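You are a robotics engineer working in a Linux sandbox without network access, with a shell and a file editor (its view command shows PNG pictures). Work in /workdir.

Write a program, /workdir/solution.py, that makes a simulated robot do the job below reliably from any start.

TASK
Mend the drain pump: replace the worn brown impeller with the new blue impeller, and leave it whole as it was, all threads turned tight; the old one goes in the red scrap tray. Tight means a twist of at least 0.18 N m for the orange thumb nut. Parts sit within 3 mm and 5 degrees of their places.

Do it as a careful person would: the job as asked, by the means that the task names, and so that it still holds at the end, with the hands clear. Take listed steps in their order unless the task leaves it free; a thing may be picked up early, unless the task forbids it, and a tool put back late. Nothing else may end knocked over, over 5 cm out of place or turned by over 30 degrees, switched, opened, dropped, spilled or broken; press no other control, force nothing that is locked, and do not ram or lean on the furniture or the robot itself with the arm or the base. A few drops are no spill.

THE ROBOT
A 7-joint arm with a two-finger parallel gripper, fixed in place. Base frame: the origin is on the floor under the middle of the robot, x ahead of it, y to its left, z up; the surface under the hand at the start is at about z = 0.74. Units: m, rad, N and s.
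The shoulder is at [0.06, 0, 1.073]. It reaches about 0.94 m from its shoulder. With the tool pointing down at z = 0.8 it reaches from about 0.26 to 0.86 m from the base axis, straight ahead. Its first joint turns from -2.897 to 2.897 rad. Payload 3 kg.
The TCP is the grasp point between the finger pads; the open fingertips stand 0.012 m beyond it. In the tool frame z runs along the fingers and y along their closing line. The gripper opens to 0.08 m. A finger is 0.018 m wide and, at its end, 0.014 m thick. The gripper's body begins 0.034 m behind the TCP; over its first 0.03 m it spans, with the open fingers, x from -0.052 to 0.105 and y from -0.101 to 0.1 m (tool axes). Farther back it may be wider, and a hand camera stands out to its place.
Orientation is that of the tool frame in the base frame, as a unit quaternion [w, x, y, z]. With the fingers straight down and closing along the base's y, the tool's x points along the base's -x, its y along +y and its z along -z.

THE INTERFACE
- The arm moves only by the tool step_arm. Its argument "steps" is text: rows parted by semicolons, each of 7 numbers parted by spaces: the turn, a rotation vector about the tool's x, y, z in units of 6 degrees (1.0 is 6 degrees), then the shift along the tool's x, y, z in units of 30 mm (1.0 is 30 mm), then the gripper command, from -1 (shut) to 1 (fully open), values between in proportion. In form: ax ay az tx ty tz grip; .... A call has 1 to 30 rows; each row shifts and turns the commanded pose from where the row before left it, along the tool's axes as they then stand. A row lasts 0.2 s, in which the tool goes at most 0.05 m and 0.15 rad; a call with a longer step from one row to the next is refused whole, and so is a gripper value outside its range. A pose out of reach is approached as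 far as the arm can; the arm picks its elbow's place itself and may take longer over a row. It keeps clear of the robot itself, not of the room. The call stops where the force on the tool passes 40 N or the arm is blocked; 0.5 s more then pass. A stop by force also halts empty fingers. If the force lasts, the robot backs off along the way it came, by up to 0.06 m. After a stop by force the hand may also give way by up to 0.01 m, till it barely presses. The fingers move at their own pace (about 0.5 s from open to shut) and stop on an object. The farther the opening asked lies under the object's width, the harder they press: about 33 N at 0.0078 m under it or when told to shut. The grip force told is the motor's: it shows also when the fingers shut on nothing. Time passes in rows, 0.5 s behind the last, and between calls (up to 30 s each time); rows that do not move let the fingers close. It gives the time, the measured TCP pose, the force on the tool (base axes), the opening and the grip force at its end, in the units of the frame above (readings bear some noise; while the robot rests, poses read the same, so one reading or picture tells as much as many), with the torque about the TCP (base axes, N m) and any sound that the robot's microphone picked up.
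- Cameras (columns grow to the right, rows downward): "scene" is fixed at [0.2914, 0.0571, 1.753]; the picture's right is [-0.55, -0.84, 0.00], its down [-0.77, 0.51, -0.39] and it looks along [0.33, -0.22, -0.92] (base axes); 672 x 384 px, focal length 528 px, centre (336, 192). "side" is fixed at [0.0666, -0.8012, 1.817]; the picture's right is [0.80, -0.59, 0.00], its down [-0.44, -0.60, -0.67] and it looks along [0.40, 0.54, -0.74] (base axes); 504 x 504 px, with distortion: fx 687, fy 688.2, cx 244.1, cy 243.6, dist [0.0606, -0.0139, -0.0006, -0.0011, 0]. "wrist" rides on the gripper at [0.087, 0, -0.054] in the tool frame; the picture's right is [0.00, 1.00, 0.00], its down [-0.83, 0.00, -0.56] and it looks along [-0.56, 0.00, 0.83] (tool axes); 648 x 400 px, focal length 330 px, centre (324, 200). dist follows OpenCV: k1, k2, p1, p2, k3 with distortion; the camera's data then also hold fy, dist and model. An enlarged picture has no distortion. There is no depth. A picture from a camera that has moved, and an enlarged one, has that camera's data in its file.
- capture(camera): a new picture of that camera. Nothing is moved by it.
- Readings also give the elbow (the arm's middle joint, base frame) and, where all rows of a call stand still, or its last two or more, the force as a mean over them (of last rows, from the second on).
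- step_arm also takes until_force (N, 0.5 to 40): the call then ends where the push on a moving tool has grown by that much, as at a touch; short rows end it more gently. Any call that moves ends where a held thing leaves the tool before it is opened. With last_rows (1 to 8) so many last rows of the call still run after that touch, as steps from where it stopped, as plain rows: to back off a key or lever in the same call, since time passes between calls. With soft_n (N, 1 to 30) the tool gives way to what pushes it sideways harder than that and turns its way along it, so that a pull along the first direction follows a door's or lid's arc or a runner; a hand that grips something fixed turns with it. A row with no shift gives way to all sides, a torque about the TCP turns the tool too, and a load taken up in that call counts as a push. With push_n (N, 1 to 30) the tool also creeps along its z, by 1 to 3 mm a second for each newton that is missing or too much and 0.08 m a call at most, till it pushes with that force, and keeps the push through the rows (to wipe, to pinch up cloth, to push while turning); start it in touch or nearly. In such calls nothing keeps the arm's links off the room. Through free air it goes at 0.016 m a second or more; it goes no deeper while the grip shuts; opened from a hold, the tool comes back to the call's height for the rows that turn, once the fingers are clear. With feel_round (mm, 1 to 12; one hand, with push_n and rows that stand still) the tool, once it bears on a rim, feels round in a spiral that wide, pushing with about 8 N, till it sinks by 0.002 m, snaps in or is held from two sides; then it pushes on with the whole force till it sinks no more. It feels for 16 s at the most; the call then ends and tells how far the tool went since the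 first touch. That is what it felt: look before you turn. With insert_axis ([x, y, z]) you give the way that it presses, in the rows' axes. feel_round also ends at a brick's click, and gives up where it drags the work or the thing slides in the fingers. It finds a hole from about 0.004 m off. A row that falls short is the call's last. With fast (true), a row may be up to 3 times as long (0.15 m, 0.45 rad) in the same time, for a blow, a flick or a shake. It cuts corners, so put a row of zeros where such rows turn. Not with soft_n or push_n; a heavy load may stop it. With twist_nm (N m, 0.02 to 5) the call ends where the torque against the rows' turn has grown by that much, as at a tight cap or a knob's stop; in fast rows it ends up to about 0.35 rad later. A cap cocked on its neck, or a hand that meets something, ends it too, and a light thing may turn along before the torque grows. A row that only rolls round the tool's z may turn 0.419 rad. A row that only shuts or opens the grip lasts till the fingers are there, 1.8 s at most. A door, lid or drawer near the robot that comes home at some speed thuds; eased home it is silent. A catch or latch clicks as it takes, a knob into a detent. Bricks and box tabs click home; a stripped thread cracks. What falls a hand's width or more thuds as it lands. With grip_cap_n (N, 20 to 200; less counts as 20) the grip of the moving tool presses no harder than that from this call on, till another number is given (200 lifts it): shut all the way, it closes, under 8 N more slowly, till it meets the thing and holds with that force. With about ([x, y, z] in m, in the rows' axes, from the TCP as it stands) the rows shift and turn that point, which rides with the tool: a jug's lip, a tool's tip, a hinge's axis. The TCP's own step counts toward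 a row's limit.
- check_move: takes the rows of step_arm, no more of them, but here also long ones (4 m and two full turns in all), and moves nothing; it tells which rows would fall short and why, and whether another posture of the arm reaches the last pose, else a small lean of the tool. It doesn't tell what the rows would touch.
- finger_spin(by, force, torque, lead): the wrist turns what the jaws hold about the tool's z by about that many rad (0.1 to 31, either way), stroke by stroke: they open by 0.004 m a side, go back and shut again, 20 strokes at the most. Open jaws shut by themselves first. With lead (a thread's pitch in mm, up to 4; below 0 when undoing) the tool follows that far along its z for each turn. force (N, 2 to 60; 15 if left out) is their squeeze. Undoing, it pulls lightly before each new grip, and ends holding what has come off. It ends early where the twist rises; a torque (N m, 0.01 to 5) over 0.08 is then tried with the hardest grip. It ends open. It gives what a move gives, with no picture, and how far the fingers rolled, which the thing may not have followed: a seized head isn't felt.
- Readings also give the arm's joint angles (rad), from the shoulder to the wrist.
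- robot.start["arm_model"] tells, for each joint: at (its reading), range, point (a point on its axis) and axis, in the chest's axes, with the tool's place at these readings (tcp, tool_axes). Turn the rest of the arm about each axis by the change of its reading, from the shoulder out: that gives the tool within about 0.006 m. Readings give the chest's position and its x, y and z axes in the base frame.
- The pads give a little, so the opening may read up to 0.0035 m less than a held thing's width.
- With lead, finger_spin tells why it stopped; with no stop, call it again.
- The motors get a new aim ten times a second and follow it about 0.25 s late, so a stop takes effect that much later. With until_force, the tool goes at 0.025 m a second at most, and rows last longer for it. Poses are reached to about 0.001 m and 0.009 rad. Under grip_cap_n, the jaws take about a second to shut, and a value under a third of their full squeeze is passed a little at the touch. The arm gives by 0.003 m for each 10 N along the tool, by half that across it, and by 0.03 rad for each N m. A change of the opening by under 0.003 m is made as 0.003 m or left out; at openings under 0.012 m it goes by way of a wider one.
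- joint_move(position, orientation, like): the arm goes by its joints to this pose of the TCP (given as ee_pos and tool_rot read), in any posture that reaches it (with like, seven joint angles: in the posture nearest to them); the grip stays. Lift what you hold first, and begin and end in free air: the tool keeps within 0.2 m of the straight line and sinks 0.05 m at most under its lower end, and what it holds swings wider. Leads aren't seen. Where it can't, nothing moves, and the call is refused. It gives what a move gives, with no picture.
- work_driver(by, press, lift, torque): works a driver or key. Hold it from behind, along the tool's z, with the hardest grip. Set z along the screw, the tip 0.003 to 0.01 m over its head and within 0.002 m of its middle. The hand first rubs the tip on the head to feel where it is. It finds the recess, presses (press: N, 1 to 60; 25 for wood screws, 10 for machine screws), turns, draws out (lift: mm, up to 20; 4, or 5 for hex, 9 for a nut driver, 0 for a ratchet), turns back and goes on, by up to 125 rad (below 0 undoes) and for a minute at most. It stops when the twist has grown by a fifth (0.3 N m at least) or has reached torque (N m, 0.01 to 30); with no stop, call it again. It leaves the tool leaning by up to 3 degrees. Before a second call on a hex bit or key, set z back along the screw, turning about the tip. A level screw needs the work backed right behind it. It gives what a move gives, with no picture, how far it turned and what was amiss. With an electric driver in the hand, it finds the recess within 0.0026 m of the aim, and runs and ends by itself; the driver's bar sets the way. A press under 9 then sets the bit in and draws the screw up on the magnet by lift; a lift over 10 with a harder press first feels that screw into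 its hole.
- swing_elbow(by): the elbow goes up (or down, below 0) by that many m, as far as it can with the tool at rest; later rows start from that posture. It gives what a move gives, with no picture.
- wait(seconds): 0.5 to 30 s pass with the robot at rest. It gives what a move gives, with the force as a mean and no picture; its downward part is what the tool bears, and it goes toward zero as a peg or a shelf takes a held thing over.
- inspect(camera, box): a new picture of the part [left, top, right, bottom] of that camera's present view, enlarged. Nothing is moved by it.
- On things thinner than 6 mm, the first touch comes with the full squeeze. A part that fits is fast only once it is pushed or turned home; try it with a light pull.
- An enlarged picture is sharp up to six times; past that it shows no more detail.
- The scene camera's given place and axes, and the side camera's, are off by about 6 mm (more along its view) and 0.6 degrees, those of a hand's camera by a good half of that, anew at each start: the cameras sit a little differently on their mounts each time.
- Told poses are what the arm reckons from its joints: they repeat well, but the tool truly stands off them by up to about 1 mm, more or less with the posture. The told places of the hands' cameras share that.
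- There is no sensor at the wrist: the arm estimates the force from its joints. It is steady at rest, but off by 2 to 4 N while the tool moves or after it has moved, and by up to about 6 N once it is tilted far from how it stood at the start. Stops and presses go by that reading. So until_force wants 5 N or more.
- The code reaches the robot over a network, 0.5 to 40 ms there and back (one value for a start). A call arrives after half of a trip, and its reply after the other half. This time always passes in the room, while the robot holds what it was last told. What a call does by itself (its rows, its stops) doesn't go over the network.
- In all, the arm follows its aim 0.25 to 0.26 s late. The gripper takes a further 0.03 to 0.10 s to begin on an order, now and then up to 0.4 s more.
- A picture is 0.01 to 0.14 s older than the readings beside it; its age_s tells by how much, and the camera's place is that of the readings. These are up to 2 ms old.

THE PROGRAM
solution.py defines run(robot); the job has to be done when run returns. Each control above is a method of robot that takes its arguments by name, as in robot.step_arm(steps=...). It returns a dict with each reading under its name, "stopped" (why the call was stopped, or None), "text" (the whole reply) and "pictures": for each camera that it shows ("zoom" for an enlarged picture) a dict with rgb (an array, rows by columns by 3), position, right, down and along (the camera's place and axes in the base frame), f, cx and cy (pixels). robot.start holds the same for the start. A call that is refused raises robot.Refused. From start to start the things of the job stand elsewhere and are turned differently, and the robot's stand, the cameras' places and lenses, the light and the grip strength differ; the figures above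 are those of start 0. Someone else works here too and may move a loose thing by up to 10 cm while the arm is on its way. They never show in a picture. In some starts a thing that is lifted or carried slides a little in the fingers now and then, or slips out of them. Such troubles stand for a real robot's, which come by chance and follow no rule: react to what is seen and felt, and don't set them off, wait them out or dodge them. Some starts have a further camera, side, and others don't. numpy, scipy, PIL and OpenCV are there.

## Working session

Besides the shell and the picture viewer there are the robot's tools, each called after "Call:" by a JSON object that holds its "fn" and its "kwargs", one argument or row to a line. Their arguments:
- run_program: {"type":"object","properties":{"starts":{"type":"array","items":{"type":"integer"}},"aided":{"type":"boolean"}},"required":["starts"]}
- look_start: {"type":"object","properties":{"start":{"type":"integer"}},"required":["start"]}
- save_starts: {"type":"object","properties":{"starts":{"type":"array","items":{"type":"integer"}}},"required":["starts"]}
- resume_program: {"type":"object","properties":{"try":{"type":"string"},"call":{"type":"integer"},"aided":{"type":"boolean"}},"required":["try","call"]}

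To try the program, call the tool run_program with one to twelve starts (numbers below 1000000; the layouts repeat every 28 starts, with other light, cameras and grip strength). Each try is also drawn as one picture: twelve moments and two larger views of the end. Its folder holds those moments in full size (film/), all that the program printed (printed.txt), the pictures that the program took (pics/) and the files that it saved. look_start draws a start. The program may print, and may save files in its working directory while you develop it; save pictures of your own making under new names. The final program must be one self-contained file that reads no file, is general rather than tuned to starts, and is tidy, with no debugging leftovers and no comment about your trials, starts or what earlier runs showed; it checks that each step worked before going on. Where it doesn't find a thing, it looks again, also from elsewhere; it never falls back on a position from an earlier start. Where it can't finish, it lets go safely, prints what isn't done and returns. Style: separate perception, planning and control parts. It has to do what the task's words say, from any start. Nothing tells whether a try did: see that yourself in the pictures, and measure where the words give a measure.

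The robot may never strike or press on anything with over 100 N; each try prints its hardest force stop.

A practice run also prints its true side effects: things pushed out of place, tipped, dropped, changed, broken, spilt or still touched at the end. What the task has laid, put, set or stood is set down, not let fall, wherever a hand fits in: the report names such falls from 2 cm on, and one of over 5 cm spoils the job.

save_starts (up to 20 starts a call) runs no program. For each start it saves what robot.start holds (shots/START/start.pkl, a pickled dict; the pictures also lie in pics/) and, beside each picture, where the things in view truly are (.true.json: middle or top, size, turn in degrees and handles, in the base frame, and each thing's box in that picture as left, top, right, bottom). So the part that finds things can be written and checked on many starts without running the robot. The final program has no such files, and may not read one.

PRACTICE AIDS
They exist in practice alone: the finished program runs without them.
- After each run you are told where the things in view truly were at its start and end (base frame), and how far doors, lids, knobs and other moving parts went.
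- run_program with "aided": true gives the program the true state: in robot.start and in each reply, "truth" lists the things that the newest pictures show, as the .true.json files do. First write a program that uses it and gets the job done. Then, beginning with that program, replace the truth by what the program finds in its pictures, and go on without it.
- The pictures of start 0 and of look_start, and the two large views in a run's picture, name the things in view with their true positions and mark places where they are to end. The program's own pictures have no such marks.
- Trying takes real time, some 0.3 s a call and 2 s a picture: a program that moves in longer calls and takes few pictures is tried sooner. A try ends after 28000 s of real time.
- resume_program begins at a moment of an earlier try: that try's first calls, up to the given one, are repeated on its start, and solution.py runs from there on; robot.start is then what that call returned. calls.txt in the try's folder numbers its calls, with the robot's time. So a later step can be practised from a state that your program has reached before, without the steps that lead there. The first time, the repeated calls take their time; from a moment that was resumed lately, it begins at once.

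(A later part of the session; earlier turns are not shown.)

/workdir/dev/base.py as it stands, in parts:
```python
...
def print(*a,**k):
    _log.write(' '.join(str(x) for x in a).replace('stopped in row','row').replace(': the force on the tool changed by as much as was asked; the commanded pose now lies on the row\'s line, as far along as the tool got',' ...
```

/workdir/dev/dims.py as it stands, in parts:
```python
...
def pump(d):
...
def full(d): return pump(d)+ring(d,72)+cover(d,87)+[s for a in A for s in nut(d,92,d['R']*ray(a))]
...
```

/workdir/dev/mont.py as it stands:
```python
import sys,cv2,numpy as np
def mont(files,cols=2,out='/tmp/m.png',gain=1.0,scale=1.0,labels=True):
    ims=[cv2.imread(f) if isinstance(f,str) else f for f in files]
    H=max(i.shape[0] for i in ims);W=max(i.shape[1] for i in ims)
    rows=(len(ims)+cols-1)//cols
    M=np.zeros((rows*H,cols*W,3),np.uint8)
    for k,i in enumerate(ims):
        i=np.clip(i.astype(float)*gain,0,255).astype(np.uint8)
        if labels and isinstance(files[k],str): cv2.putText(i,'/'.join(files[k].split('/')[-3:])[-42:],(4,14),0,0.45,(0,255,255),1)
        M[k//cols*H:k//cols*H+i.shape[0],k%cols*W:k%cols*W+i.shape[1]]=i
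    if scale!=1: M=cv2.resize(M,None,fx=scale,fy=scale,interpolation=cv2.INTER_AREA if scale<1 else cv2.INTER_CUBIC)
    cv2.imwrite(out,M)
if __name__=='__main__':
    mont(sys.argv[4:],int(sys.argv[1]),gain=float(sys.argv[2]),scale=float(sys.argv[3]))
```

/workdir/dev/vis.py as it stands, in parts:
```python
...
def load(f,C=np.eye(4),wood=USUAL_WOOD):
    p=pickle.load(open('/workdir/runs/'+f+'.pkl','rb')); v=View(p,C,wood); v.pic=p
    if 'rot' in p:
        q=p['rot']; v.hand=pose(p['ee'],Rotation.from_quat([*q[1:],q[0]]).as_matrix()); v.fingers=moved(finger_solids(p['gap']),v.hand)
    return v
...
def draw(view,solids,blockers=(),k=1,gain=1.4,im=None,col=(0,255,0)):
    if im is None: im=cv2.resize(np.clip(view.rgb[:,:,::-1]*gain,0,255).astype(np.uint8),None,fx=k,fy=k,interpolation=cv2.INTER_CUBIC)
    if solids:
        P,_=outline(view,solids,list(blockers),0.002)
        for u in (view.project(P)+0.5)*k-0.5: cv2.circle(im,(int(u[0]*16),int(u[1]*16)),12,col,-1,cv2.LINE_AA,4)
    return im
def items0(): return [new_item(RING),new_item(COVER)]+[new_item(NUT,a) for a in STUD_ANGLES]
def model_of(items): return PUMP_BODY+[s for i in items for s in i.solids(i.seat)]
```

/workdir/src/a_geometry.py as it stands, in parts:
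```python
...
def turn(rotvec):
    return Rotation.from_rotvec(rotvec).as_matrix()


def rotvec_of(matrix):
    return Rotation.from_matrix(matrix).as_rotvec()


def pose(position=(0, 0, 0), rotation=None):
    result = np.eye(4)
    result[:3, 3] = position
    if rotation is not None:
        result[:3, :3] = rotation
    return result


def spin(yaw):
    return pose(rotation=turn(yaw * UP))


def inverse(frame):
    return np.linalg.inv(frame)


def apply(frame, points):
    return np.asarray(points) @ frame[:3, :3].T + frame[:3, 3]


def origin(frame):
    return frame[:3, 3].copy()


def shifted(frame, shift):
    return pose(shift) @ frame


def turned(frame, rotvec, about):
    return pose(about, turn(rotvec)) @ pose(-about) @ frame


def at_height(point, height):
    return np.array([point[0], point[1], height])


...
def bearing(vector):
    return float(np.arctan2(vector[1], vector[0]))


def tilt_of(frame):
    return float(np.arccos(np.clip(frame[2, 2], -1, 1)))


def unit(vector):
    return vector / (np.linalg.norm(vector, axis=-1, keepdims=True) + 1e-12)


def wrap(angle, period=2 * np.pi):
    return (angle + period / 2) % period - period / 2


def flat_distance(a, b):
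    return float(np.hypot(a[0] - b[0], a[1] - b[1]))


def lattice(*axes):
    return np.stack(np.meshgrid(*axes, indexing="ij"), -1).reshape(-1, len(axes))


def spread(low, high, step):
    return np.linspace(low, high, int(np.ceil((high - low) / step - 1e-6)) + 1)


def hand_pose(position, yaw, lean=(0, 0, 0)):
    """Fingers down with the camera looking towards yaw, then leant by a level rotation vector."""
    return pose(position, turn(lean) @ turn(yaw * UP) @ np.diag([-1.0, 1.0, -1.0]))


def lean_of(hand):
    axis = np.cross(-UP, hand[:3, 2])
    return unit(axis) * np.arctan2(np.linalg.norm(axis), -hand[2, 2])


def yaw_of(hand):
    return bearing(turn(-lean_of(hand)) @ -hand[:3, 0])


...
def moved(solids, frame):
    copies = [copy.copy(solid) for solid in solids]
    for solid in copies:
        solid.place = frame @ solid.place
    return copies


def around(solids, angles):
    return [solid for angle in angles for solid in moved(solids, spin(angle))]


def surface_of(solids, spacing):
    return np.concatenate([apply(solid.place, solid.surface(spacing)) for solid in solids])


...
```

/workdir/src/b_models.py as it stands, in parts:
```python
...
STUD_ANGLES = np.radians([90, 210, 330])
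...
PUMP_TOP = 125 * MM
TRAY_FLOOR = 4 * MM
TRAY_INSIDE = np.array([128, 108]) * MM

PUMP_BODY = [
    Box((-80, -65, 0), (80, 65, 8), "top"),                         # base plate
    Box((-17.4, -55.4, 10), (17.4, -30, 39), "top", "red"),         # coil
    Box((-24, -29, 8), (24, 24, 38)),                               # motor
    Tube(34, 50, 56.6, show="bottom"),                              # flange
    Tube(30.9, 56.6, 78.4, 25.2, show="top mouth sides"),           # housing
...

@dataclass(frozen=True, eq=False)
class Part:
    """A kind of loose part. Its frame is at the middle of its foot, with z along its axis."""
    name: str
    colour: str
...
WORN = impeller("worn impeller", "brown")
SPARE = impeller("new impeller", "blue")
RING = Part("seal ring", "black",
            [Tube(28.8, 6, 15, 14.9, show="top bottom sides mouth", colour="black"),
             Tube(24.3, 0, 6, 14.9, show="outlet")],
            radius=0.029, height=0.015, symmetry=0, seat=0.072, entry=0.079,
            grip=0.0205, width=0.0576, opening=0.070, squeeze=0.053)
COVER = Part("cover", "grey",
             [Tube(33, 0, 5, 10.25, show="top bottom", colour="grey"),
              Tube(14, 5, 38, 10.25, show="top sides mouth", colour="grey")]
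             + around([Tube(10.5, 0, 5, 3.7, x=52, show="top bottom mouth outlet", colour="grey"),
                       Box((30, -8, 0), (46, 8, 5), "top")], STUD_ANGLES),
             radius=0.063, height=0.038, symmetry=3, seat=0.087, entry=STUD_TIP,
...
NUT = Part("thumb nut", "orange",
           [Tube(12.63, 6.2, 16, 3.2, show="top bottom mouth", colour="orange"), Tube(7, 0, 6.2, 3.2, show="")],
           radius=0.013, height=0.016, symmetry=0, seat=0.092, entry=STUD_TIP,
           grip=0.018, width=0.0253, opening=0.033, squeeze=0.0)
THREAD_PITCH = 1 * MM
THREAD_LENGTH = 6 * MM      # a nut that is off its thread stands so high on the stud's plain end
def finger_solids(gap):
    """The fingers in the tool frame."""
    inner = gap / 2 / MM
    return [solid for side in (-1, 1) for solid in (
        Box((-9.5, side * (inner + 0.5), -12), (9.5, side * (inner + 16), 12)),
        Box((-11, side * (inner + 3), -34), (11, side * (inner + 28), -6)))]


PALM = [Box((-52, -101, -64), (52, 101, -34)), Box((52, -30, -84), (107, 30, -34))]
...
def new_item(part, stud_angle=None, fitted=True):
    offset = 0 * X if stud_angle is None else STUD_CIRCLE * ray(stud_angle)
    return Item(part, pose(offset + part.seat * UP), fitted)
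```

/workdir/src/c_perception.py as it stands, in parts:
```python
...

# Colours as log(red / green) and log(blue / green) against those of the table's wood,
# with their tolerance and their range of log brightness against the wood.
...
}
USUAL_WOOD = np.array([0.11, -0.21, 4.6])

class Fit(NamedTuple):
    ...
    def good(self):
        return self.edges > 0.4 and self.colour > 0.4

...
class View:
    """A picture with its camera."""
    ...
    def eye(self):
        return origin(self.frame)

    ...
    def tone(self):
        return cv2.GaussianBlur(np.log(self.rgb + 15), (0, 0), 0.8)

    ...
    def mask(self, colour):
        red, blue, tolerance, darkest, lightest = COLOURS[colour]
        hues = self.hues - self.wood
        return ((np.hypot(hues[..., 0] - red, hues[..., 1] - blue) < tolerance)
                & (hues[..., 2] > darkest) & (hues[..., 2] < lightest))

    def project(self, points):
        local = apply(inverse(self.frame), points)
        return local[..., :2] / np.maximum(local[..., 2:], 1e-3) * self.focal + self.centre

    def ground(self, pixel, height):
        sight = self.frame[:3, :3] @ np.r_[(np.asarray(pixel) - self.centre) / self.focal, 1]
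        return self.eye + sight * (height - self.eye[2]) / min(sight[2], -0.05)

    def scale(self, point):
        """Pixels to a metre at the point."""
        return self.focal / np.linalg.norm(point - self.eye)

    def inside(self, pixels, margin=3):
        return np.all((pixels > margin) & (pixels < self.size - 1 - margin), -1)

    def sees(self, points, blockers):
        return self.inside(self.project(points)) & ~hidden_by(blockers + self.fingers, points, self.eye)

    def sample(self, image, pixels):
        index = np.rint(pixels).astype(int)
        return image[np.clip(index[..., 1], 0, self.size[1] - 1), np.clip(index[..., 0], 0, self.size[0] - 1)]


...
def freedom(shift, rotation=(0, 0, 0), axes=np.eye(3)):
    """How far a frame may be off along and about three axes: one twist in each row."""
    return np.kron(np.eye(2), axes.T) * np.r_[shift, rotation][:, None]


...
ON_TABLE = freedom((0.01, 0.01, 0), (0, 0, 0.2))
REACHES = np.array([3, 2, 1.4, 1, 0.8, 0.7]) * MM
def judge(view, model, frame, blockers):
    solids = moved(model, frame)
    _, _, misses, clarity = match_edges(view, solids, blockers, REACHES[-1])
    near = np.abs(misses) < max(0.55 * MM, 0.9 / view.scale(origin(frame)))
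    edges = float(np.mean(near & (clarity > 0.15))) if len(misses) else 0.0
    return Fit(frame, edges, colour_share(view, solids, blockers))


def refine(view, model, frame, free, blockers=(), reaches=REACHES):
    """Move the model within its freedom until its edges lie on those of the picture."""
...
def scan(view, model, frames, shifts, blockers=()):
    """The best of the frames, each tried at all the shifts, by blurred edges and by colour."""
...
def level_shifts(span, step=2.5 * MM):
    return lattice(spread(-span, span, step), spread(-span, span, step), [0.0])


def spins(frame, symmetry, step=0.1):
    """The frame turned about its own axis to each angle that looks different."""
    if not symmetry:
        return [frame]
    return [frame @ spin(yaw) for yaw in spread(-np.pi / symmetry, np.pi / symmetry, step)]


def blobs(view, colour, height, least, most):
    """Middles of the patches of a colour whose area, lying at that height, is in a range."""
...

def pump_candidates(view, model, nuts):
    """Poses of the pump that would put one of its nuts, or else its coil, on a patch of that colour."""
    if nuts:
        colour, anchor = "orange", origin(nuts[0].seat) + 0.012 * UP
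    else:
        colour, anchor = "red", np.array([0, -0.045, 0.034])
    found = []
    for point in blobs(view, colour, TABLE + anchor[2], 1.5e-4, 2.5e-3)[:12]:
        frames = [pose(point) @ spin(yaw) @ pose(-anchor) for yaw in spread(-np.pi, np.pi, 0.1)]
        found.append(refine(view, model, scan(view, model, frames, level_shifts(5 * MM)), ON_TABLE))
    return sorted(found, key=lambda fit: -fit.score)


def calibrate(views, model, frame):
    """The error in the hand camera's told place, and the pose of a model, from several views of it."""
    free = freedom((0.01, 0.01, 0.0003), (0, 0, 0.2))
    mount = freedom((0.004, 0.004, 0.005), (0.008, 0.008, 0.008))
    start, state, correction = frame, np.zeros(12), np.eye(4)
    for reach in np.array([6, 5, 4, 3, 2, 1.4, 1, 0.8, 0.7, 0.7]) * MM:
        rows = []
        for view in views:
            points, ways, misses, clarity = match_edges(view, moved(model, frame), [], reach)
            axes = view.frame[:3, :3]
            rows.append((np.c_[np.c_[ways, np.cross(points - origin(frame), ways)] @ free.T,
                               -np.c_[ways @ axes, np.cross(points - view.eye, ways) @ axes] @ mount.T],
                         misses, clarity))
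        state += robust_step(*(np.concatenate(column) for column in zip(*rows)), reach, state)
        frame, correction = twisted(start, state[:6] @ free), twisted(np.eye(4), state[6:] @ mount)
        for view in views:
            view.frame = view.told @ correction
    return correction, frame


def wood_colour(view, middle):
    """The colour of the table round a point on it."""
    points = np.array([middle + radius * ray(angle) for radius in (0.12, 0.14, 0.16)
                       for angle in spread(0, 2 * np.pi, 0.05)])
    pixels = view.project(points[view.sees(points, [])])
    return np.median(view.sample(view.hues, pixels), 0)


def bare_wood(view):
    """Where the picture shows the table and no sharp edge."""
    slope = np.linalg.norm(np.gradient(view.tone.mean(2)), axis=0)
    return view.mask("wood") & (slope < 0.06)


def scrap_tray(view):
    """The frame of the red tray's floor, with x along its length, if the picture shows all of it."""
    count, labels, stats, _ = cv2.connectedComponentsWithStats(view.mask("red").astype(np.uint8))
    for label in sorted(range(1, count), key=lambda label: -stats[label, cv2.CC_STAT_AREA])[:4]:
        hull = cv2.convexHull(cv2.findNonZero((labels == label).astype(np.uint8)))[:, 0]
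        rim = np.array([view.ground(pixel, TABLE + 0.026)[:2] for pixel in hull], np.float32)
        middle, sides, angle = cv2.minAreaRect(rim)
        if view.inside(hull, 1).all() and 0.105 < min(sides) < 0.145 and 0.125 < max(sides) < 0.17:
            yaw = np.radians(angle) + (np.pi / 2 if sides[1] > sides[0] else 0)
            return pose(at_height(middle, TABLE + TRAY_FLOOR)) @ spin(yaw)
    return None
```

```bash
cd /workdir; python3 - <<'E'
import re
s=open('src/c_perception.py').read()
a=s.index('# Colours as log'); b=s.index('USUAL_WOOD =')
s=s[:a]+'''# Colours are measured against the table's wood, which takes out the camera's cast: ranges of
# hue (degrees) and saturation in the plane of log(red / green) and log(blue / green), and of
# log brightness.
COLOURS = {
    "wood": ((-180, 180), (0, 0.055), (-0.9, 0.7)),
    "orange": ((-70, -24), (0.42, 3), (-2.8, 0.8)),
    "red": ((-20, 22), (0.38, 3), (-2.4, 0.5)),
    "blue": ((103, 152), (0.45, 3), (-3, 0)),
    "grey": ((102, 145), (0.1, 0.38), (-2.3, -0.22)),
    "black": ((-180, 180), (0, 0.35), (-5, -1.2)),
    "brown": ((-75, -25), (0.12, 0.5), (-2.8, -0.4)),
}
'''+s[b:]
s=s.replace('''        red, blue, tolerance, darkest, lightest = COLOURS[colour]
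        hues = self.hues - self.wood
        return ((np.hypot(hues[..., 0] - red, hues[..., 1] - blue) < tolerance)
                & (hues[..., 2] > darkest) & (hues[..., 2] < lightest))
''','''        red, blue, light = cv2.split(self.hues - self.wood)
        measures = np.degrees(np.arctan2(blue, red)), np.hypot(red, blue), light
        return np.all([(low <= value) & (value <= high)
                       for value, (low, high) in zip(measures, COLOURS[colour])], 0)
''')
s=s.replace("self.edges > 0.4 and self.colour > 0.4","self.edges > 0.58 and self.colour > 0.35")
a=s.index('def pump_candidates'); b=s.index('def calibrate')
s=s[:a]+'''def best_of(fits):
    return max(fits, key=lambda fit: fit.score, default=None)


def spot_pump(view, model, nuts):
    """The pump anywhere in a picture, sought from the colour of its nuts, or else of its coil."""
    if nuts:
        colour, anchor = "orange", origin(nuts[0].seat) + 0.012 * UP
    else:
        colour, anchor = "red", np.array([0, -0.045, 0.036])
    fits = []
    for point in blobs(view, colour, TABLE + anchor[2], 1.5e-4, 2.5e-3)[:12]:
        frames = [pose(point) @ spin(yaw) @ pose(-anchor) for yaw in spread(-np.pi, np.pi, 0.1)]
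        first = refine(view, model, scan(view, model, frames, level_shifts(5 * MM)), ON_TABLE)
        fits += [first] + [refine(view, model, first.frame @ spin(yaw), ON_TABLE) for yaw in np.radians([120, 240])]
        if best_of(fits).edges > 0.8:
            break
    return best_of(fit for fit in fits if fit.good)


def track(view, model, frame, span, blockers=(), symmetry=0):
    """A model that stands near a known pose."""
    fit = refine(view, model, frame, ON_TABLE, blockers)
    if fit.edges < 0.8:
        start = scan(view, model, spins(frame, symmetry), level_shifts(span), blockers)
        fit = best_of([fit, refine(view, model, start, ON_TABLE, blockers)])
    return fit


def in_fingers(view, model, frame, hand):
    """A held model, which may have slid along the pads or swung between them."""
    axes = hand[:3, :3]
    free = freedom((0.002, 0.0005, 0.003), (0.015, 0.05, 0.03), axes)
    fit = refine(view, model, frame, free)
    if fit.edges < 0.8:
        shifts = lattice(spread(-0.008, 0.008, 2 * MM), [0.0], spread(-0.004, 0.012, 2 * MM)) @ axes.T
        frames = [turned(frame, angle * axes[:, 1], origin(hand)) for angle in spread(-0.45, 0.45, 0.15)]
        fit = best_of([fit, refine(view, model, scan(view, model, frames, shifts), free)])
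    return fit


'''+s[b:]
open('src/c_perception.py','w').write(s)
s=open('src/b_models.py').read()
s=s.replace('''    Box((-17.4, -55.4, 10), (17.4, -30, 39), "top", "red"),         # coil
''','''    Box((-17.4, -55.4, 10), (17.4, -30, 39), "top"),                # coil
    Box((-14, -52, 38), (14, -36, 39), colour="red"),
''')
open('src/b_models.py','w').write(s)
E
cat > dev/t6.py <<'E'
exec(open('/workdir/dev/vis.py').read())
I=items0(); M=model_of(I)
for i in range(int(sys.argv[1]),28,2):
    S=pickle.load(open('/workdir/shots/%d/start.pkl'%i,'rb')); T={t['name']:t for t in json.load(open('/workdir/shots/%d/pics/000_scene.true.json'%i))['things']}
    b=T.get('pump body'); out=[]
    for cam in('scene','wrist'):
        v=View(S['pictures'][cam]); t=time.time(); f=spot_pump(v,M,I[2:])
        out.append('%.0fs '%(time.time()-t)+('-' if f is None else '(%.0f %.0f° %.2f %.2f)'%(flat_distance(origin(f.frame),b['centre'])*1000,np.degrees(wrap(bearing(f.frame[:3,0])-np.radians(b['yaw']))),f.edges,f.colour)))
    print(i,' | '.join(out),end=';  ',flush=True)
E
export OMP_NUM_THREADS=1 OPENBLAS_NUM_THREADS=1; python3 dev/t6.py 0 > /tmp/a & python3 dev/t6.py 1 > /tmp/b; wait; cat /tmp/a /tmp/b
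cat > dev/t8.py <<'E'
exec(open('/workdir/dev/vis.py').read())
ims=[]
for i in (1,3,8,12,14,19,24,27,5,21,17,20):
    S=pickle.load(open('/workdir/shots/%d/start.pkl'%i,'rb')); v=View(S['pictures']['wrist'])
    h=v.hues.reshape(-1,3); v.wood=np.median(h[h[:,2]>np.percentile(h[:,2],80)],0)-[0,0,0.1]
    im=draw(v,None,gain=1.1); m=bare_wood(v); im[m]=im[m]*0.5+np.array([0,110,0]); ims.append(im)
mont(ims,4,scale=0.7)
E
python3 dev/t8.py
```

```text
0 9s (12 -0° 0.93 0.84) | 2s (6 0° 0.87 0.80);  2 7s (12 0° 0.83 0.86) | 11s (4 0° 0.73 0.81);  4 6s (9 0° 0.89 0.83) | 2s (2 0° 0.94 0.87);  6 4s (4 0° 0.83 0.72) | 2s (4 -0° 0.85 0.84);  8 2s (5 1° 0.86 0.72) | 0s -;  10 2s (9 -0° 0.89 0.74) | 8s (2 0° 0.78 0.58);  12 4s (10 -0° 0.91 0.42) | 0s -;  14 2s (20 -1° 0.85 0.79) | 0s -;  16 4s (22 1° 0.87 0.49) | 2s (2 0° 0.87 0.56);  18 2s (7 0° 0.93 0.63) | 4s (11 -1° 0.67 0.73);  20 6s (14 0° 0.88 0.80) | 2s (2 -0° 0.90 0.77);  22 7s (11 0° 0.85 0.47) | 7s (6 1° 0.66 0.38);  24 2s (10 -0° 0.84 0.63) | 0s -;  26 7s (3 -0° 0.86 0.86) | 9s (8 -0° 0.77 0.72);  1 7s (19 0° 0.85 0.80) | 0s -;  3 4s (4 -1° 0.89 0.54) | 2s (2 0° 0.94 0.68);  5 4s (9 2° 0.87 0.74) | 2s (1 0° 0.90 0.73);  7 2s (1 -0° 0.88 0.41) | 4s (7 0° 0.72 0.52);  9 2s (25 0° 0.82 0.53) | 2s (3 0° 0.87 0.52);  11 6s (2 -0° 0.92 0.80) | 11s (5 -0° 0.78 0.78);  13 6s (8 0° 0.95 0.81) | 0s -;  15 10s (11 0° 0.94 0.79) | 2s (1 0° 0.91 0.73);  17 2s - | 2s (4 -0° 0.93 0.87);  19 4s (9 1° 0.93 0.59) | 2s (4 1° 0.91 0.70);  21 2s (7 0° 0.87 0.83) | 4s (2 -1° 0.72 0.68);  23 12s (9 -1° 0.93 0.91) | 12s (6 -1° 0.74 0.90);  25 7s (16 -0° 0.84 0.86) | 2s (5 -0° 0.84 0.69);  27 2s (8 -1° 0.89 0.76) | 7s (7 -1° 0.79 0.75);  
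```

View /tmp/m.png

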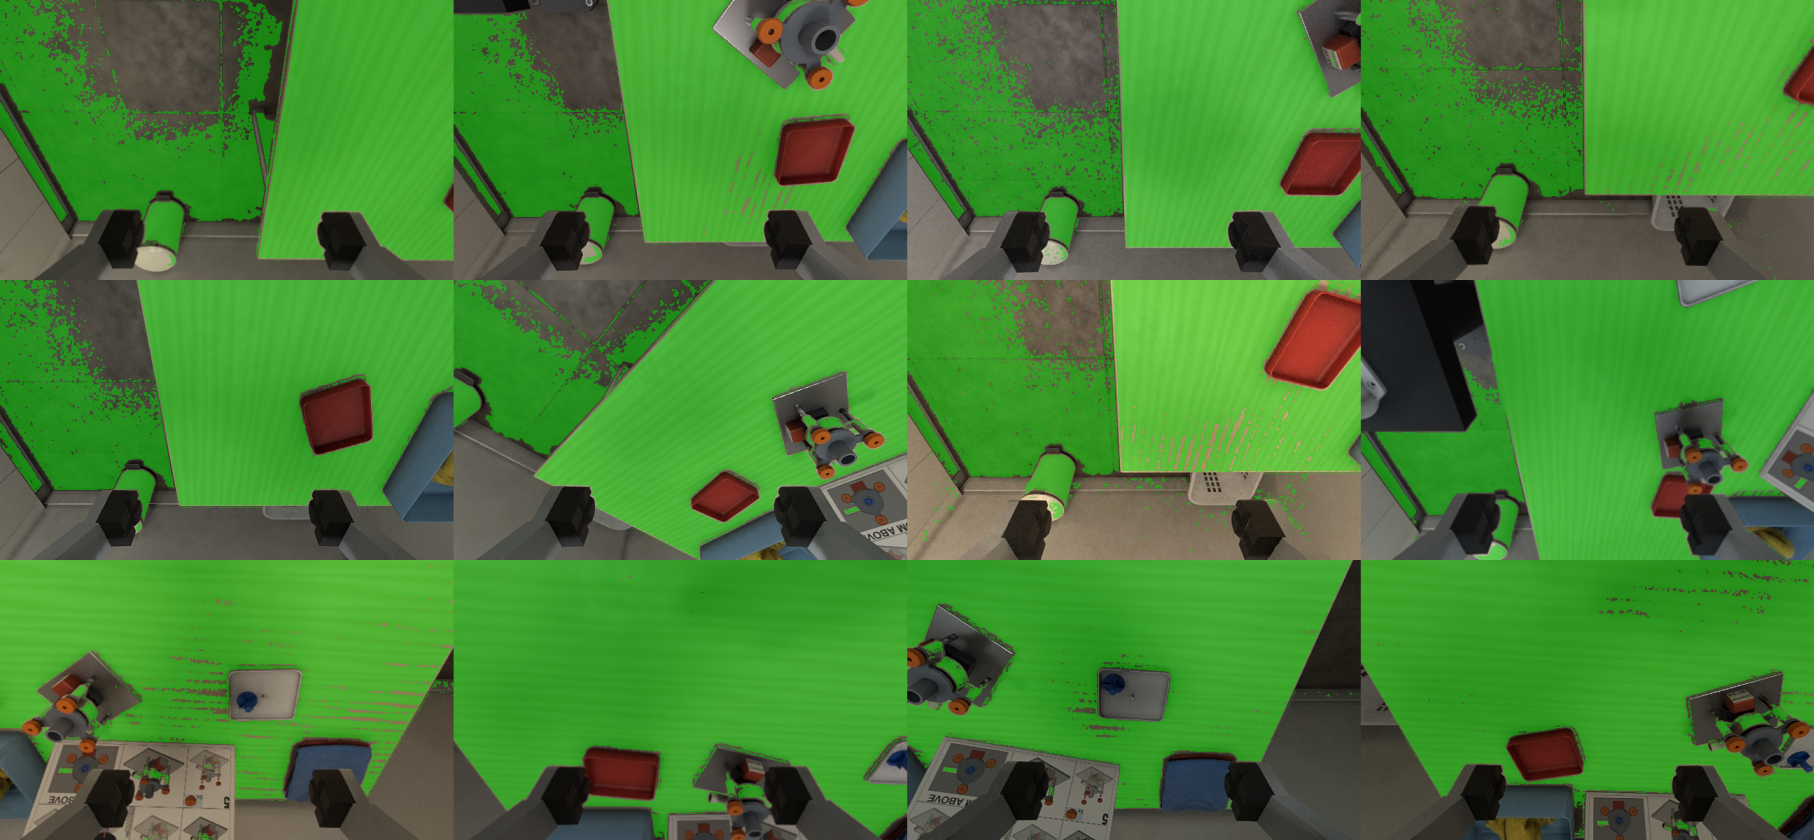

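```bash
cd /workdir; df -h /workdir | tail -1; du -sh runs; ls runs/011_start1/pics | head -8; cat runs/011_start1/pics/*zoom.json | head -c 500; echo
python3 - <<'E'
s=open('src/c_perception.py').read()
s=s.replace('"wood": ((-180, 180), (0, 0.055), (-0.9, 0.7))','"wood": ((-180, 180), (0, 0.075), (-1.2, 0.7))')
a=s.index('def bare_wood'); b=s.index('def scrap_tray')
s=s[:a]+'''def bare_table(view):
    """Where the picture shows the table's top. The floor has a like hue, but is darker and beyond an edge."""
    sharp = ndimage.binary_dilation(np.linalg.norm(np.gradient(view.tone.mean(2)), axis=0) > 0.055)
    labels, count = ndimage.label(view.mask("wood") & ~sharp)
    regions = np.arange(count + 1)
    light = ndimage.mean(view.hues[..., 2], labels, regions) - view.wood[2]
    table = (regions > 0) & (np.bincount(labels.ravel()) > 1500) & (light > -0.45)
    return ndimage.binary_closing(table[labels], iterations=2)


def ground_share(view, place, radius, colour, blockers):
    """How much of what can be seen of a level disc has the colour."""
    offsets = level_shifts(radius, 3 * MM)
    points = place + offsets[np.linalg.norm(offsets, axis=1) <= radius]
    points = points[view.sees(points, blockers)]
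    return float(view.sample(view.mask(colour), view.project(points)).mean()) if len(points) else 1.0


'''+s[b:]
s=s.replace('''def in_fingers(''','''def on_support(view, part, frame, span, blockers):
    """A part that stands near a known pose: on the table, in a tray or on the pump's plate."""
    fit = track(view, part.solids, frame, span, blockers, part.symmetry)
    if not fit.good:
        return fit
    loose = refine(view, part.solids, fit.frame, freedom((0.01, 0.01, 0.006), (0, 0, 0.2)), blockers).frame
    height = min(TABLE + SUPPORTS, key=lambda height: abs(height - loose[2, 3]) + 0.3 * abs(height - frame[2, 3]))
    start = pose(view.ground(view.project(origin(loose)), height), loose[:3, :3])
    return refine(view, part.solids, start, ON_TABLE, blockers, REACHES[2:])


def on_seat(view, part, seat, blockers):
    """A part that is on the axis of its seat, but may stand higher or askew."""
    shifts = lattice([0.0], [0.0], spread(0, 0.01, 2 * MM))
    start = scan(view, part.solids, spins(seat, part.symmetry), shifts, blockers)
    free = freedom((0.0004, 0.0004, 0.003), (0.02, 0.02, 0.1))
    return best_of(refine(view, part.solids, frame, free, blockers) for frame in (seat, start))


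def in_fingers(''')
open('src/c_perception.py','w').write(s)
s=open('src/b_models.py').read()
s=s.replace("TRAY_INSIDE =","SUPPORTS = np.array([0, TRAY_FLOOR, 8 * MM])     # heights of the table, a tray's floor and the base plate\nTRAY_INSIDE =")
s=s.replace('''

@dataclass(frozen=True, eq=False)
class Part:''','''
TRAY_WALLS = around([Box((66, -60, -4), (70, 60, 24)), Box((-70, 56, -4), (70, 60, 24))], [0, np.pi])


@dataclass(frozen=True, eq=False)
class Part:''')
open('src/b_models.py','w').write(s)
E
cat > src/d_planning.py <<'E'
# =============================================================================
# Planning
# =============================================================================

SHOULDER = np.array([0.06, 0.0, 1.073])
CRUISE = TABLE + PUMP_TOP + 0.05    # at this height of the TCP, the hand and its load pass over the pump
LOOKOUT = TABLE + 0.34              # and at this height over all else on the table
MIDDLE_YAW = np.pi / 4              # hand's yaw against the arm's heading with the last joint at its middle
YAW_ROOM = 2.4


def heading(point):
    return bearing(point - SHOULDER)


def wrist_turn(hand):
    """How far the last joint is from its middle at this pose."""
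    return wrap(yaw_of(hand) - heading(origin(hand)) - MIDDLE_YAW)


def overreach(hand):
    """By how much the wrist would be farther from the shoulder than the arm is long."""
    along, out = hand[:3, 2], ray(heading(origin(hand)))
    wrist = origin(hand) - 0.207 * along - 0.088 * unit(out - (out @ along) * along)
    return np.linalg.norm(wrist - SHOULDER) - 0.705


def within_reach(hand):
    for _ in range(3):
        hand = shifted(hand, -max(0, overreach(hand)) * ray(heading(origin(hand))))
    return hand


def outward_lean(point, angle):
    return angle * np.cross(ray(heading(point)), UP)


def raised_to(hand, height):
    return pose(at_height(origin(hand), height), hand[:3, :3])


def facing(point, turn_by=0.0, height=LOOKOUT):
    """A pose from which the hand camera has the point in the clear upper part of its picture."""
    yaw = heading(point) + turn_by
    back = 0.42 * (height + 0.054 - point[2]) - 0.087
    return within_reach(hand_pose(at_height(point - back * ray(yaw), height), yaw))


def lookouts(point):
    """Poses from which to search round a point: from several sides, then farther afield."""
    radius = np.clip(flat_distance(point, SHOULDER), 0.42, 0.7)
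    for aside, turns in ((0, (0, -1.4, 1.5, 3.0)), (0.45, (0, 1.5)), (-0.45, (0, -1.4)), (-0.9, (0,)), (0.9, (0,))):
        middle = at_height(SHOULDER + radius * ray(heading(point) + aside), TABLE)
        for turn_by in turns:
            yield facing(middle, turn_by)


def calibration_poses(pump):
    """Views of the pump from all sides, heights and both halves of the picture."""
    middle = origin(pump)
    for turn_by, aside, rise in ((-1.3, 0, 0), (0, 0.07, 0.01), (0, -0.07, 0.01), (1.1, 0, 0.07), (2.5, 0, 0)):
        yaw = heading(middle) + turn_by
        yield within_reach(hand_pose(at_height(middle + aside * ray(yaw + np.pi / 2), CRUISE + rise), yaw))


def yaw_between_studs(pump):
    """The handiest yaw at which the camera looks, and the fingers go down, between two studs."""
    return min(bearing(pump[:3, 0]) + STUD_ANGLES, key=lambda yaw: abs(wrap(yaw - heading(origin(pump)) - 0.3)))


def yaw_facing_in(pump, stud):
    """The yaw at which the camera sees a stud with the pump behind it, or the nearest that the wrist allows."""
    natural = heading(stud) + MIDDLE_YAW
    return natural + np.clip(wrap(bearing(origin(pump) - stud) - natural), -YAW_ROOM + 0.2, YAW_ROOM - 0.2)


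def grips_of(item):
    """Poses of the hand on an upright loose part, leant outward only as far as the reach needs."""
    point = apply(item.frame, item.part.grip * UP)
    yaws = bearing(item.frame[:3, 0]) + (STUD_ANGLES if item.part is COVER else spread(0, 2 * np.pi, 0.2))
    for angle in spread(0, 0.5, 0.1):
        hands = [hand_pose(point, yaw, outward_lean(point, angle)) for yaw in yaws]
        if overreach(hands[0]) < 0:
            return hands
    return []


def settings_of(item, place):
    """Poses of a held part on a level place, leant only as far as the reach needs."""
    for angle in spread(0, 0.5, 0.05):
        lifted = pose(place + item.part.radius * np.sin(angle) * UP, turn(outward_lean(place, angle)))
        hands = [lifted @ spin(yaw) @ inverse(item.grip) for yaw in spread(0, 2 * np.pi, 0.2)]
        hands = [hand for hand in hands if overreach(hand) < 0]
        if len(hands) > 8:
            return hands
    return []


def place_in_tray(tray, part):
    """The tray's middle, or a place nearer the robot if the tray is far off."""
    room = TRAY_INSIDE / 2 - part.radius - 0.008
    places = apply(tray, lattice(spread(-room[0], room[0], 0.004), spread(-room[1], room[1], 0.004), [0.0]))
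    beyond = np.maximum(np.linalg.norm((places - SHOULDER)[:, :2], axis=1) - 0.76, 0)
    return places[np.argmin(3 * beyond + np.linalg.norm(places - origin(tray), axis=1))]


class Bench:
    """A map of the table round the pump, for choosing places and keeping the hand clear."""

    CELL, HALF = 5 * MM, 0.7

    def __init__(self, middle):
        axis = np.arange(-self.HALF, self.HALF, self.CELL)
        self.shape = (len(axis), len(axis))
        self.points = lattice(middle[0] + axis, middle[1] + axis, [TABLE])
        self.bare = np.zeros(len(self.points), bool)

    def add(self, view):
        pixels = view.project(self.points)
        self.bare |= view.inside(pixels) & view.sample(bare_table(view), pixels)

    def strike_out(self, place, radius):
        self.bare &= np.linalg.norm((self.points - place)[:, :2], axis=1) > radius

    def _cells(self, points):
        index = np.rint((points[:, :2] - self.points[0, :2]) / self.CELL).astype(int)
        return np.ravel_multi_index(index.T, self.shape, mode="clip")

    def _heights(self, obstacles, margins):
        heights = np.full(len(self.points), TABLE)
        points = surface_of(obstacles, 3 * MM)
        np.maximum.at(heights, self._cells(points), points[:, 2])
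        return [ndimage.maximum_filter(heights.reshape(self.shape), 2 * cells + 1).ravel() for cells in margins]

    def clearest(self, hands, opening, obstacles):
        """Of these poses, the one that keeps best clear of things known and unknown; None if all would hit."""
        close, wide = self._heights(obstacles, (1, 4))
        shape = surface_of(PALM + finger_solids(opening), 6 * MM)
        far = np.linalg.norm(shape[:, :2], axis=1) > 0.08
        best, best_cost = None, np.inf
        for hand in hands:
            points = apply(hand, shape)
            cells, height = self._cells(points), points[:, 2]
            if abs(wrist_turn(hand)) > YAW_ROOM or np.any(height < close[cells] + 2 * MM):
                continue
            cost = (np.sum(height < wide[cells] + 2 * MM) + 0.15 * np.sum(far & ~self.bare[cells])
                    + 8 * abs(wrist_turn(hand) + 0.4))
            if cost < best_cost:
                best, best_cost = hand, cost
        return best

    def parking(self, part, pump, others):
        """A bare place near the pump with room for the hand, or None."""
        def distance(point):
            return np.linalg.norm((self.points - point)[:, :2], axis=1)

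        room = ndimage.distance_transform_edt(self.bare.reshape(self.shape)).ravel() * self.CELL - part.radius
        from_pump, from_arm = distance(origin(pump)), distance(SHOULDER)
        usable = (room > 0.03) & (from_pump > 0.18) & (from_arm > 0.3) & (from_arm < 0.72)
        for other in others:
            usable &= distance(origin(other.frame)) > part.radius + other.part.radius + 0.045
        cost = from_pump + 2 * np.maximum(0.07 - room, 0) + 0.3 * np.abs(from_arm - 0.48)
        return self.points[usable][np.argmin(cost[usable])] if usable.any() else None


E
cat > src/e_control.py <<'E'
# =============================================================================
# Control
# =============================================================================

FULL_OPENING = 0.08
STROKE = 4.5        # how far the wrist rolls with one grip on a nut
ROLL_STEP = 0.41


class Setback(Exception):
    """A step did not work."""


class Arm:
    """Moves of the hand. Each returns why it stopped early: "touch", "twist", "lost", "blocked" or None."""

    def __init__(self, robot):
        self.robot, self.reading, self.asked = robot, robot.start, FULL_OPENING
        self.middle_roll = float(np.mean(robot.start["arm_model"]["range"][6]))

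    @property
    def pose(self):
        w, x, y, z = self.reading["tool_rot"]
        return pose(self.reading["ee_pos"], Rotation.from_quat([x, y, z, w]).as_matrix())

    @property
    def gap(self):
        return self.reading["finger_gap"]

    @property
    def roll(self):
        """The last joint's angle from the middle of its range; clockwise from above."""
        return self.reading["joint angles"][6] - self.middle_roll

    @property
    def twist(self):
        return self.reading["moment"][2]

    def row(self, rotvec=(0, 0, 0), shift=(0, 0, 0)):
        return np.r_[np.divide(rotvec, np.radians(6)), np.divide(shift, 0.03), 2 * self.asked / FULL_OPENING - 1]

    def jaw_row(self, opening):
        self.asked = min(opening, FULL_OPENING)
        return self.row()

    def roll_rows(self, angle, step=ROLL_STEP):
        count = int(np.ceil(abs(angle) / step))
        return [self.row(angle / count * UP) for _ in range(count)]

    def send(self, rows, **options):
        for first in range(0, len(rows), 30):
            steps = "; ".join(" ".join(f"{value:.4f}" for value in row) for row in rows[first:first + 30])
            self.reading = self.robot.step_arm(steps=steps, **options)
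            reason = self.reading["stopped"]
            if reason:
                kinds = {"left the tool": "lost", "as much as was asked": "touch", "torque grew": "twist"}
                return next((kind for words, kind in kinds.items() if words in reason), "blocked")
        return None

    def move(self, target, step=0.04, **options):
        """Go straight to a pose, rolling the way round that keeps the last joint in its range."""
        start = self.pose
        yaw, lean, shift = yaw_of(start), lean_of(start), origin(target) - origin(start)
        roll = self.roll + wrap(heading(origin(target)) - heading(origin(start)))
        swing = roll + wrap(yaw_of(target) - yaw - roll)
        tip = lean_of(target) - lean
        count = max(1, int(np.ceil(max(np.linalg.norm(shift) / step, np.hypot(swing, np.linalg.norm(tip)) / 0.14))))
        way = [hand_pose(origin(start) + share * shift, yaw + share * swing, lean + share * tip)
               for share in np.linspace(0, 1, count + 1)]
        steps = [inverse(before) @ after for before, after in zip(way, way[1:])]
        return self.send([self.row(rotvec_of(step[:3, :3]), origin(step)) for step in steps], **options)

    def miss(self, target):
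        """How far the hand is from a pose, as the error of a point 4 cm from the TCP."""
        error = inverse(self.pose) @ target
        return np.linalg.norm(np.r_[origin(error), 0.04 * rotvec_of(error[:3, :3])])

    def jaws(self, opening, **options):
        return self.send([self.jaw_row(opening)], **options)

    def regrip(self, roll, rise=0.0, press=0.0, **options):
        """Let go of a nut, roll the wrist to an angle, and take the nut again."""
        rows = [self.jaw_row(NUT.opening), self.row(shift=-rise * UP)] + self.roll_rows(roll - self.roll)
        stop = self.send(rows + [self.row(), self.jaw_row(NUT.squeeze), self.row(shift=press * UP)], **options)
        if stop or abs(self.gap - NUT.width) > 0.004:
            raise Setback("the fingers did not close on the nut")


class Eyes:
    """The hand camera."""

    def __init__(self, robot, arm):
        self.robot, self.arm = robot, arm
        self.whole = View(robot.start["pictures"]["wrist"])
        self.mount = inverse(arm.pose) @ self.whole.told
        self.correction, self.wood = np.eye(4), USUAL_WOOD

    def _box(self, point, radius):
        self.whole.frame = self.arm.pose @ self.mount @ self.correction
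        pixel, half = self.whole.project(point), radius * self.whole.scale(point)
        low, high = np.maximum(pixel - half, 0), np.minimum(pixel + half, self.whole.size)
        return [int(value) for value in (*low, *high)] if np.all(high - low > 30) else None

    def look(self, point=None, radius=None):
        """A new picture: the whole view, or an enlarged one round a point."""
        box = None if point is None else self._box(point, radius)
        if box:
            picture = self.robot.inspect(camera="wrist", box=box)["pictures"]["zoom"]
        else:
            picture = self.robot.capture(camera="wrist")["pictures"]["wrist"]
        view = View(picture, self.correction, self.wood)
        view.fingers = moved(finger_solids(self.arm.gap), self.arm.pose)
        return view


E
cat > src/f_job.py <<'E'
# =============================================================================
# The job
# =============================================================================

TIGHT = 0.26            # twist to reach; the task asks for 0.18
TIGHTENING_GRIP = 28    # at this squeeze the pads slip on a nut before its thread can come to harm


class Repair:
    """What is known of the work, and the steps that change it."""

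    def __init__(self, robot):
        self.robot = robot
        self.arm = Arm(robot)
        self.eyes = Eyes(robot, self.arm)
        self.nuts = [new_item(NUT, angle) for angle in STUD_ANGLES]
        self.cover, self.ring, self.worn = new_item(COVER), new_item(RING), new_item(WORN)
        self.spare = new_item(SPARE, fitted=False)
        self.items = self.nuts + [self.cover, self.ring, self.worn, self.spare]
        self.pump = self.tray = self.bench = self.held = None

    # ---- what is where -------------------------------------------------------

    def fitted_solids(self, parts):
        return [solid for item in self.items if item.fitted and item.part in parts for solid in item.solids(item.seat)]

    def pump_model(self):
        return PUMP_BODY + self.fitted_solids((NUT, COVER, RING))

    def loose(self, but=None):
        return [item for item in self.items
                if not item.fitted and item.frame is not None and item not in (but, self.held)]

    def load(self):
        return self.held.solids(self.arm.pose @ self.held.grip) if self.held else []

    def surroundings(self, item):
        """All known solids but those of one item."""
        solids = moved(PUMP_BODY, self.pump) + (moved(TRAY_WALLS, self.tray) if self.tray is not None else [])
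        for other in self.items:
            if other.fitted and other is not item:
                solids += other.solids(self.pump @ other.seat)
        return solids + [solid for other in self.loose(but=item) for solid in other.solids()]

    # ---- moving --------------------------------------------------------------

    def move(self, target, **options):
        """Move the hand; returns whether it stopped at a touch."""
        for _ in range(4):
            stop = self.arm.move(target, **options)
            if stop == "blocked":
                raise Setback("the hand was blocked")
            if stop != "lost":
                return stop == "touch"
            if self.held:
                self.see_load(self.eyes.look())
        raise Setback("the grip does not hold")

    def settle(self, target):
        for _ in range(5):
            if self.arm.miss(target) < 0.35 * MM:
                return
            self.move(target)

    def rise(self, height=CRUISE):
        if self.arm.pose[2, 3] < height - 0.003:
            self.move(within_reach(raised_to(self.arm.pose, height)), step=0.03)

    def travel(self, target):
        """Go up, across and down to a pose at or above the cruising height."""
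        self.rise(target[2, 3])
        if self.arm.pose[2, 3] > target[2, 3] + 0.01:
            self.move(within_reach(raised_to(target, self.arm.pose[2, 3])))
        self.move(target)
        self.move(target)

    def hover(self, hand):
        self.travel(within_reach(raised_to(hand, CRUISE)))

    def lower(self, hand, force, slack=0.0):
        """Go gently down to a pose, or past it by the slack; returns how far above it the hand stopped."""
        goal = shifted(hand, -slack * UP)
        while self.move(goal, step=0.004 if force > 6 else 0.0015, until_force=force):
            height = self.arm.pose[2, 3]
            if height < hand[2, 3] + 1.5 * MM:
                break
            self.move(shifted(self.arm.pose, 0.003 * UP))
            if self.move(goal, step=0.0015, until_force=force) and self.arm.pose[2, 3] > height - MM:
                break
        return self.arm.pose[2, 3] - hand[2, 3]

    # ---- looking -------------------------------------------------------------

    def search(self, what, near, spot):
        """Look from one lookout after another until spot(view) gives something."""
        for hand in lookouts(near):
            self.travel(hand)
            found = spot(self.eyes.look())
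            if found is not None:
                return found
        raise Setback(f"the {what} was not found")

    def find_pump(self, near):
        nuts = [nut for nut in self.nuts if nut.fitted]
        self.pump = self.search("pump", near, lambda view: spot_pump(view, self.pump_model(), nuts)).frame

    def see_pump(self, view):
        """Bring the pump's pose up to date. The cover and the ring have play, so they only guide the fit."""
        blockers = self.load() + [solid for item in self.loose() for solid in item.solids()]
        fit = track(view, self.pump_model(), self.pump, 0.01, blockers)
        if fit.edges < 0.58:
            self.find_pump(origin(self.pump))
            raise Setback("the pump was not where it had been")
        blockers += moved(self.fitted_solids((COVER, RING, WORN, SPARE)), fit.frame)
        self.pump = refine(view, PUMP_BODY + self.fitted_solids((NUT,)), fit.frame, ON_TABLE, blockers,
                           REACHES[2:]).frame

    def see_seated(self, view, item):
        """How far above its seat an item stands, or None if it is not straight over it."""
        seat = self.pump @ item.seat
        fit = on_seat(view, item.part, seat, self.surroundings(item))
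        if not fit.good or flat_distance(origin(fit.frame), origin(seat)) > 2 * MM or tilt_of(fit.frame) > 0.06:
            return None
        item.frame = pose(origin(fit.frame)) @ spin(bearing(fit.frame[:3, 0]))
        return fit.frame[2, 3] - seat[2, 3]

    def see_loose(self, view, item, span):
        fit = on_support(view, item.part, item.frame, span, self.surroundings(item))
        if fit.good:
            item.frame = fit.frame
        return fit.good

    def see_load(self, view):
        """Bring the held item's place in the fingers up to date."""
        item, hand = self.held, self.arm.pose
        squash = np.diag([1, min(1, self.arm.gap / RING.width) if item.part is RING else 1, 1, 1])
        solids = moved(item.part.solids, inverse(item.grip) @ squash @ item.grip if item.part is RING else np.eye(4))
        fit = in_fingers(view, solids, hand @ item.grip, hand)
        if not fit.good or abs(self.arm.gap - item.part.width) > 0.008:
            self.held, item.frame = None, pose(at_height(origin(hand), TABLE)) @ spin(bearing(fit.frame[:3, 0]))
            raise Setback(f"the {item.part.name} is not in the fingers")
        item.grip = inverse(hand) @ fit.frame

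    def spot_item(self, view, item, near):
        """An item anywhere in a picture: patches of its colour are enlarged and tried, the nearest first."""
        part, others = item.part, self.surroundings(item)
        area = np.pi * part.radius ** 2
        twins = [self.pump @ other.seat if other.fitted else other.frame
                 for other in self.items if other.part is part and other is not item]
        points = blobs(view, part.colour, TABLE + 0.4 * part.height, 0.12 * area, 3 * area)
        for point in sorted(points, key=lambda point: flat_distance(point, near))[:6]:
            pixel = view.project(point)
            if any(flat_distance(view.ground(pixel, twin[2, 3] + 0.01), origin(twin)) < 0.012 for twin in twins):
                continue
            close = self.eyes.look(point, part.radius + 0.03)
            fit = on_support(close, part, pose(at_height(point, TABLE)), 0.015, others)
            if fit.good and fit.edges > 0.7:
                return fit
        return None

    def find_item(self, item):
        near = origin(self.pump if item.frame is None else item.frame)
        item.frame = self.search(item.part.name, near, lambda view: self.spot_item(view, item, near)).frame

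    def find_tray(self):
        if self.tray is not None:
            self.travel(facing(origin(self.tray), height=CRUISE + 0.06))
            tray = scrap_tray(self.eyes.look())
            if tray is not None:
                self.tray = tray
                return
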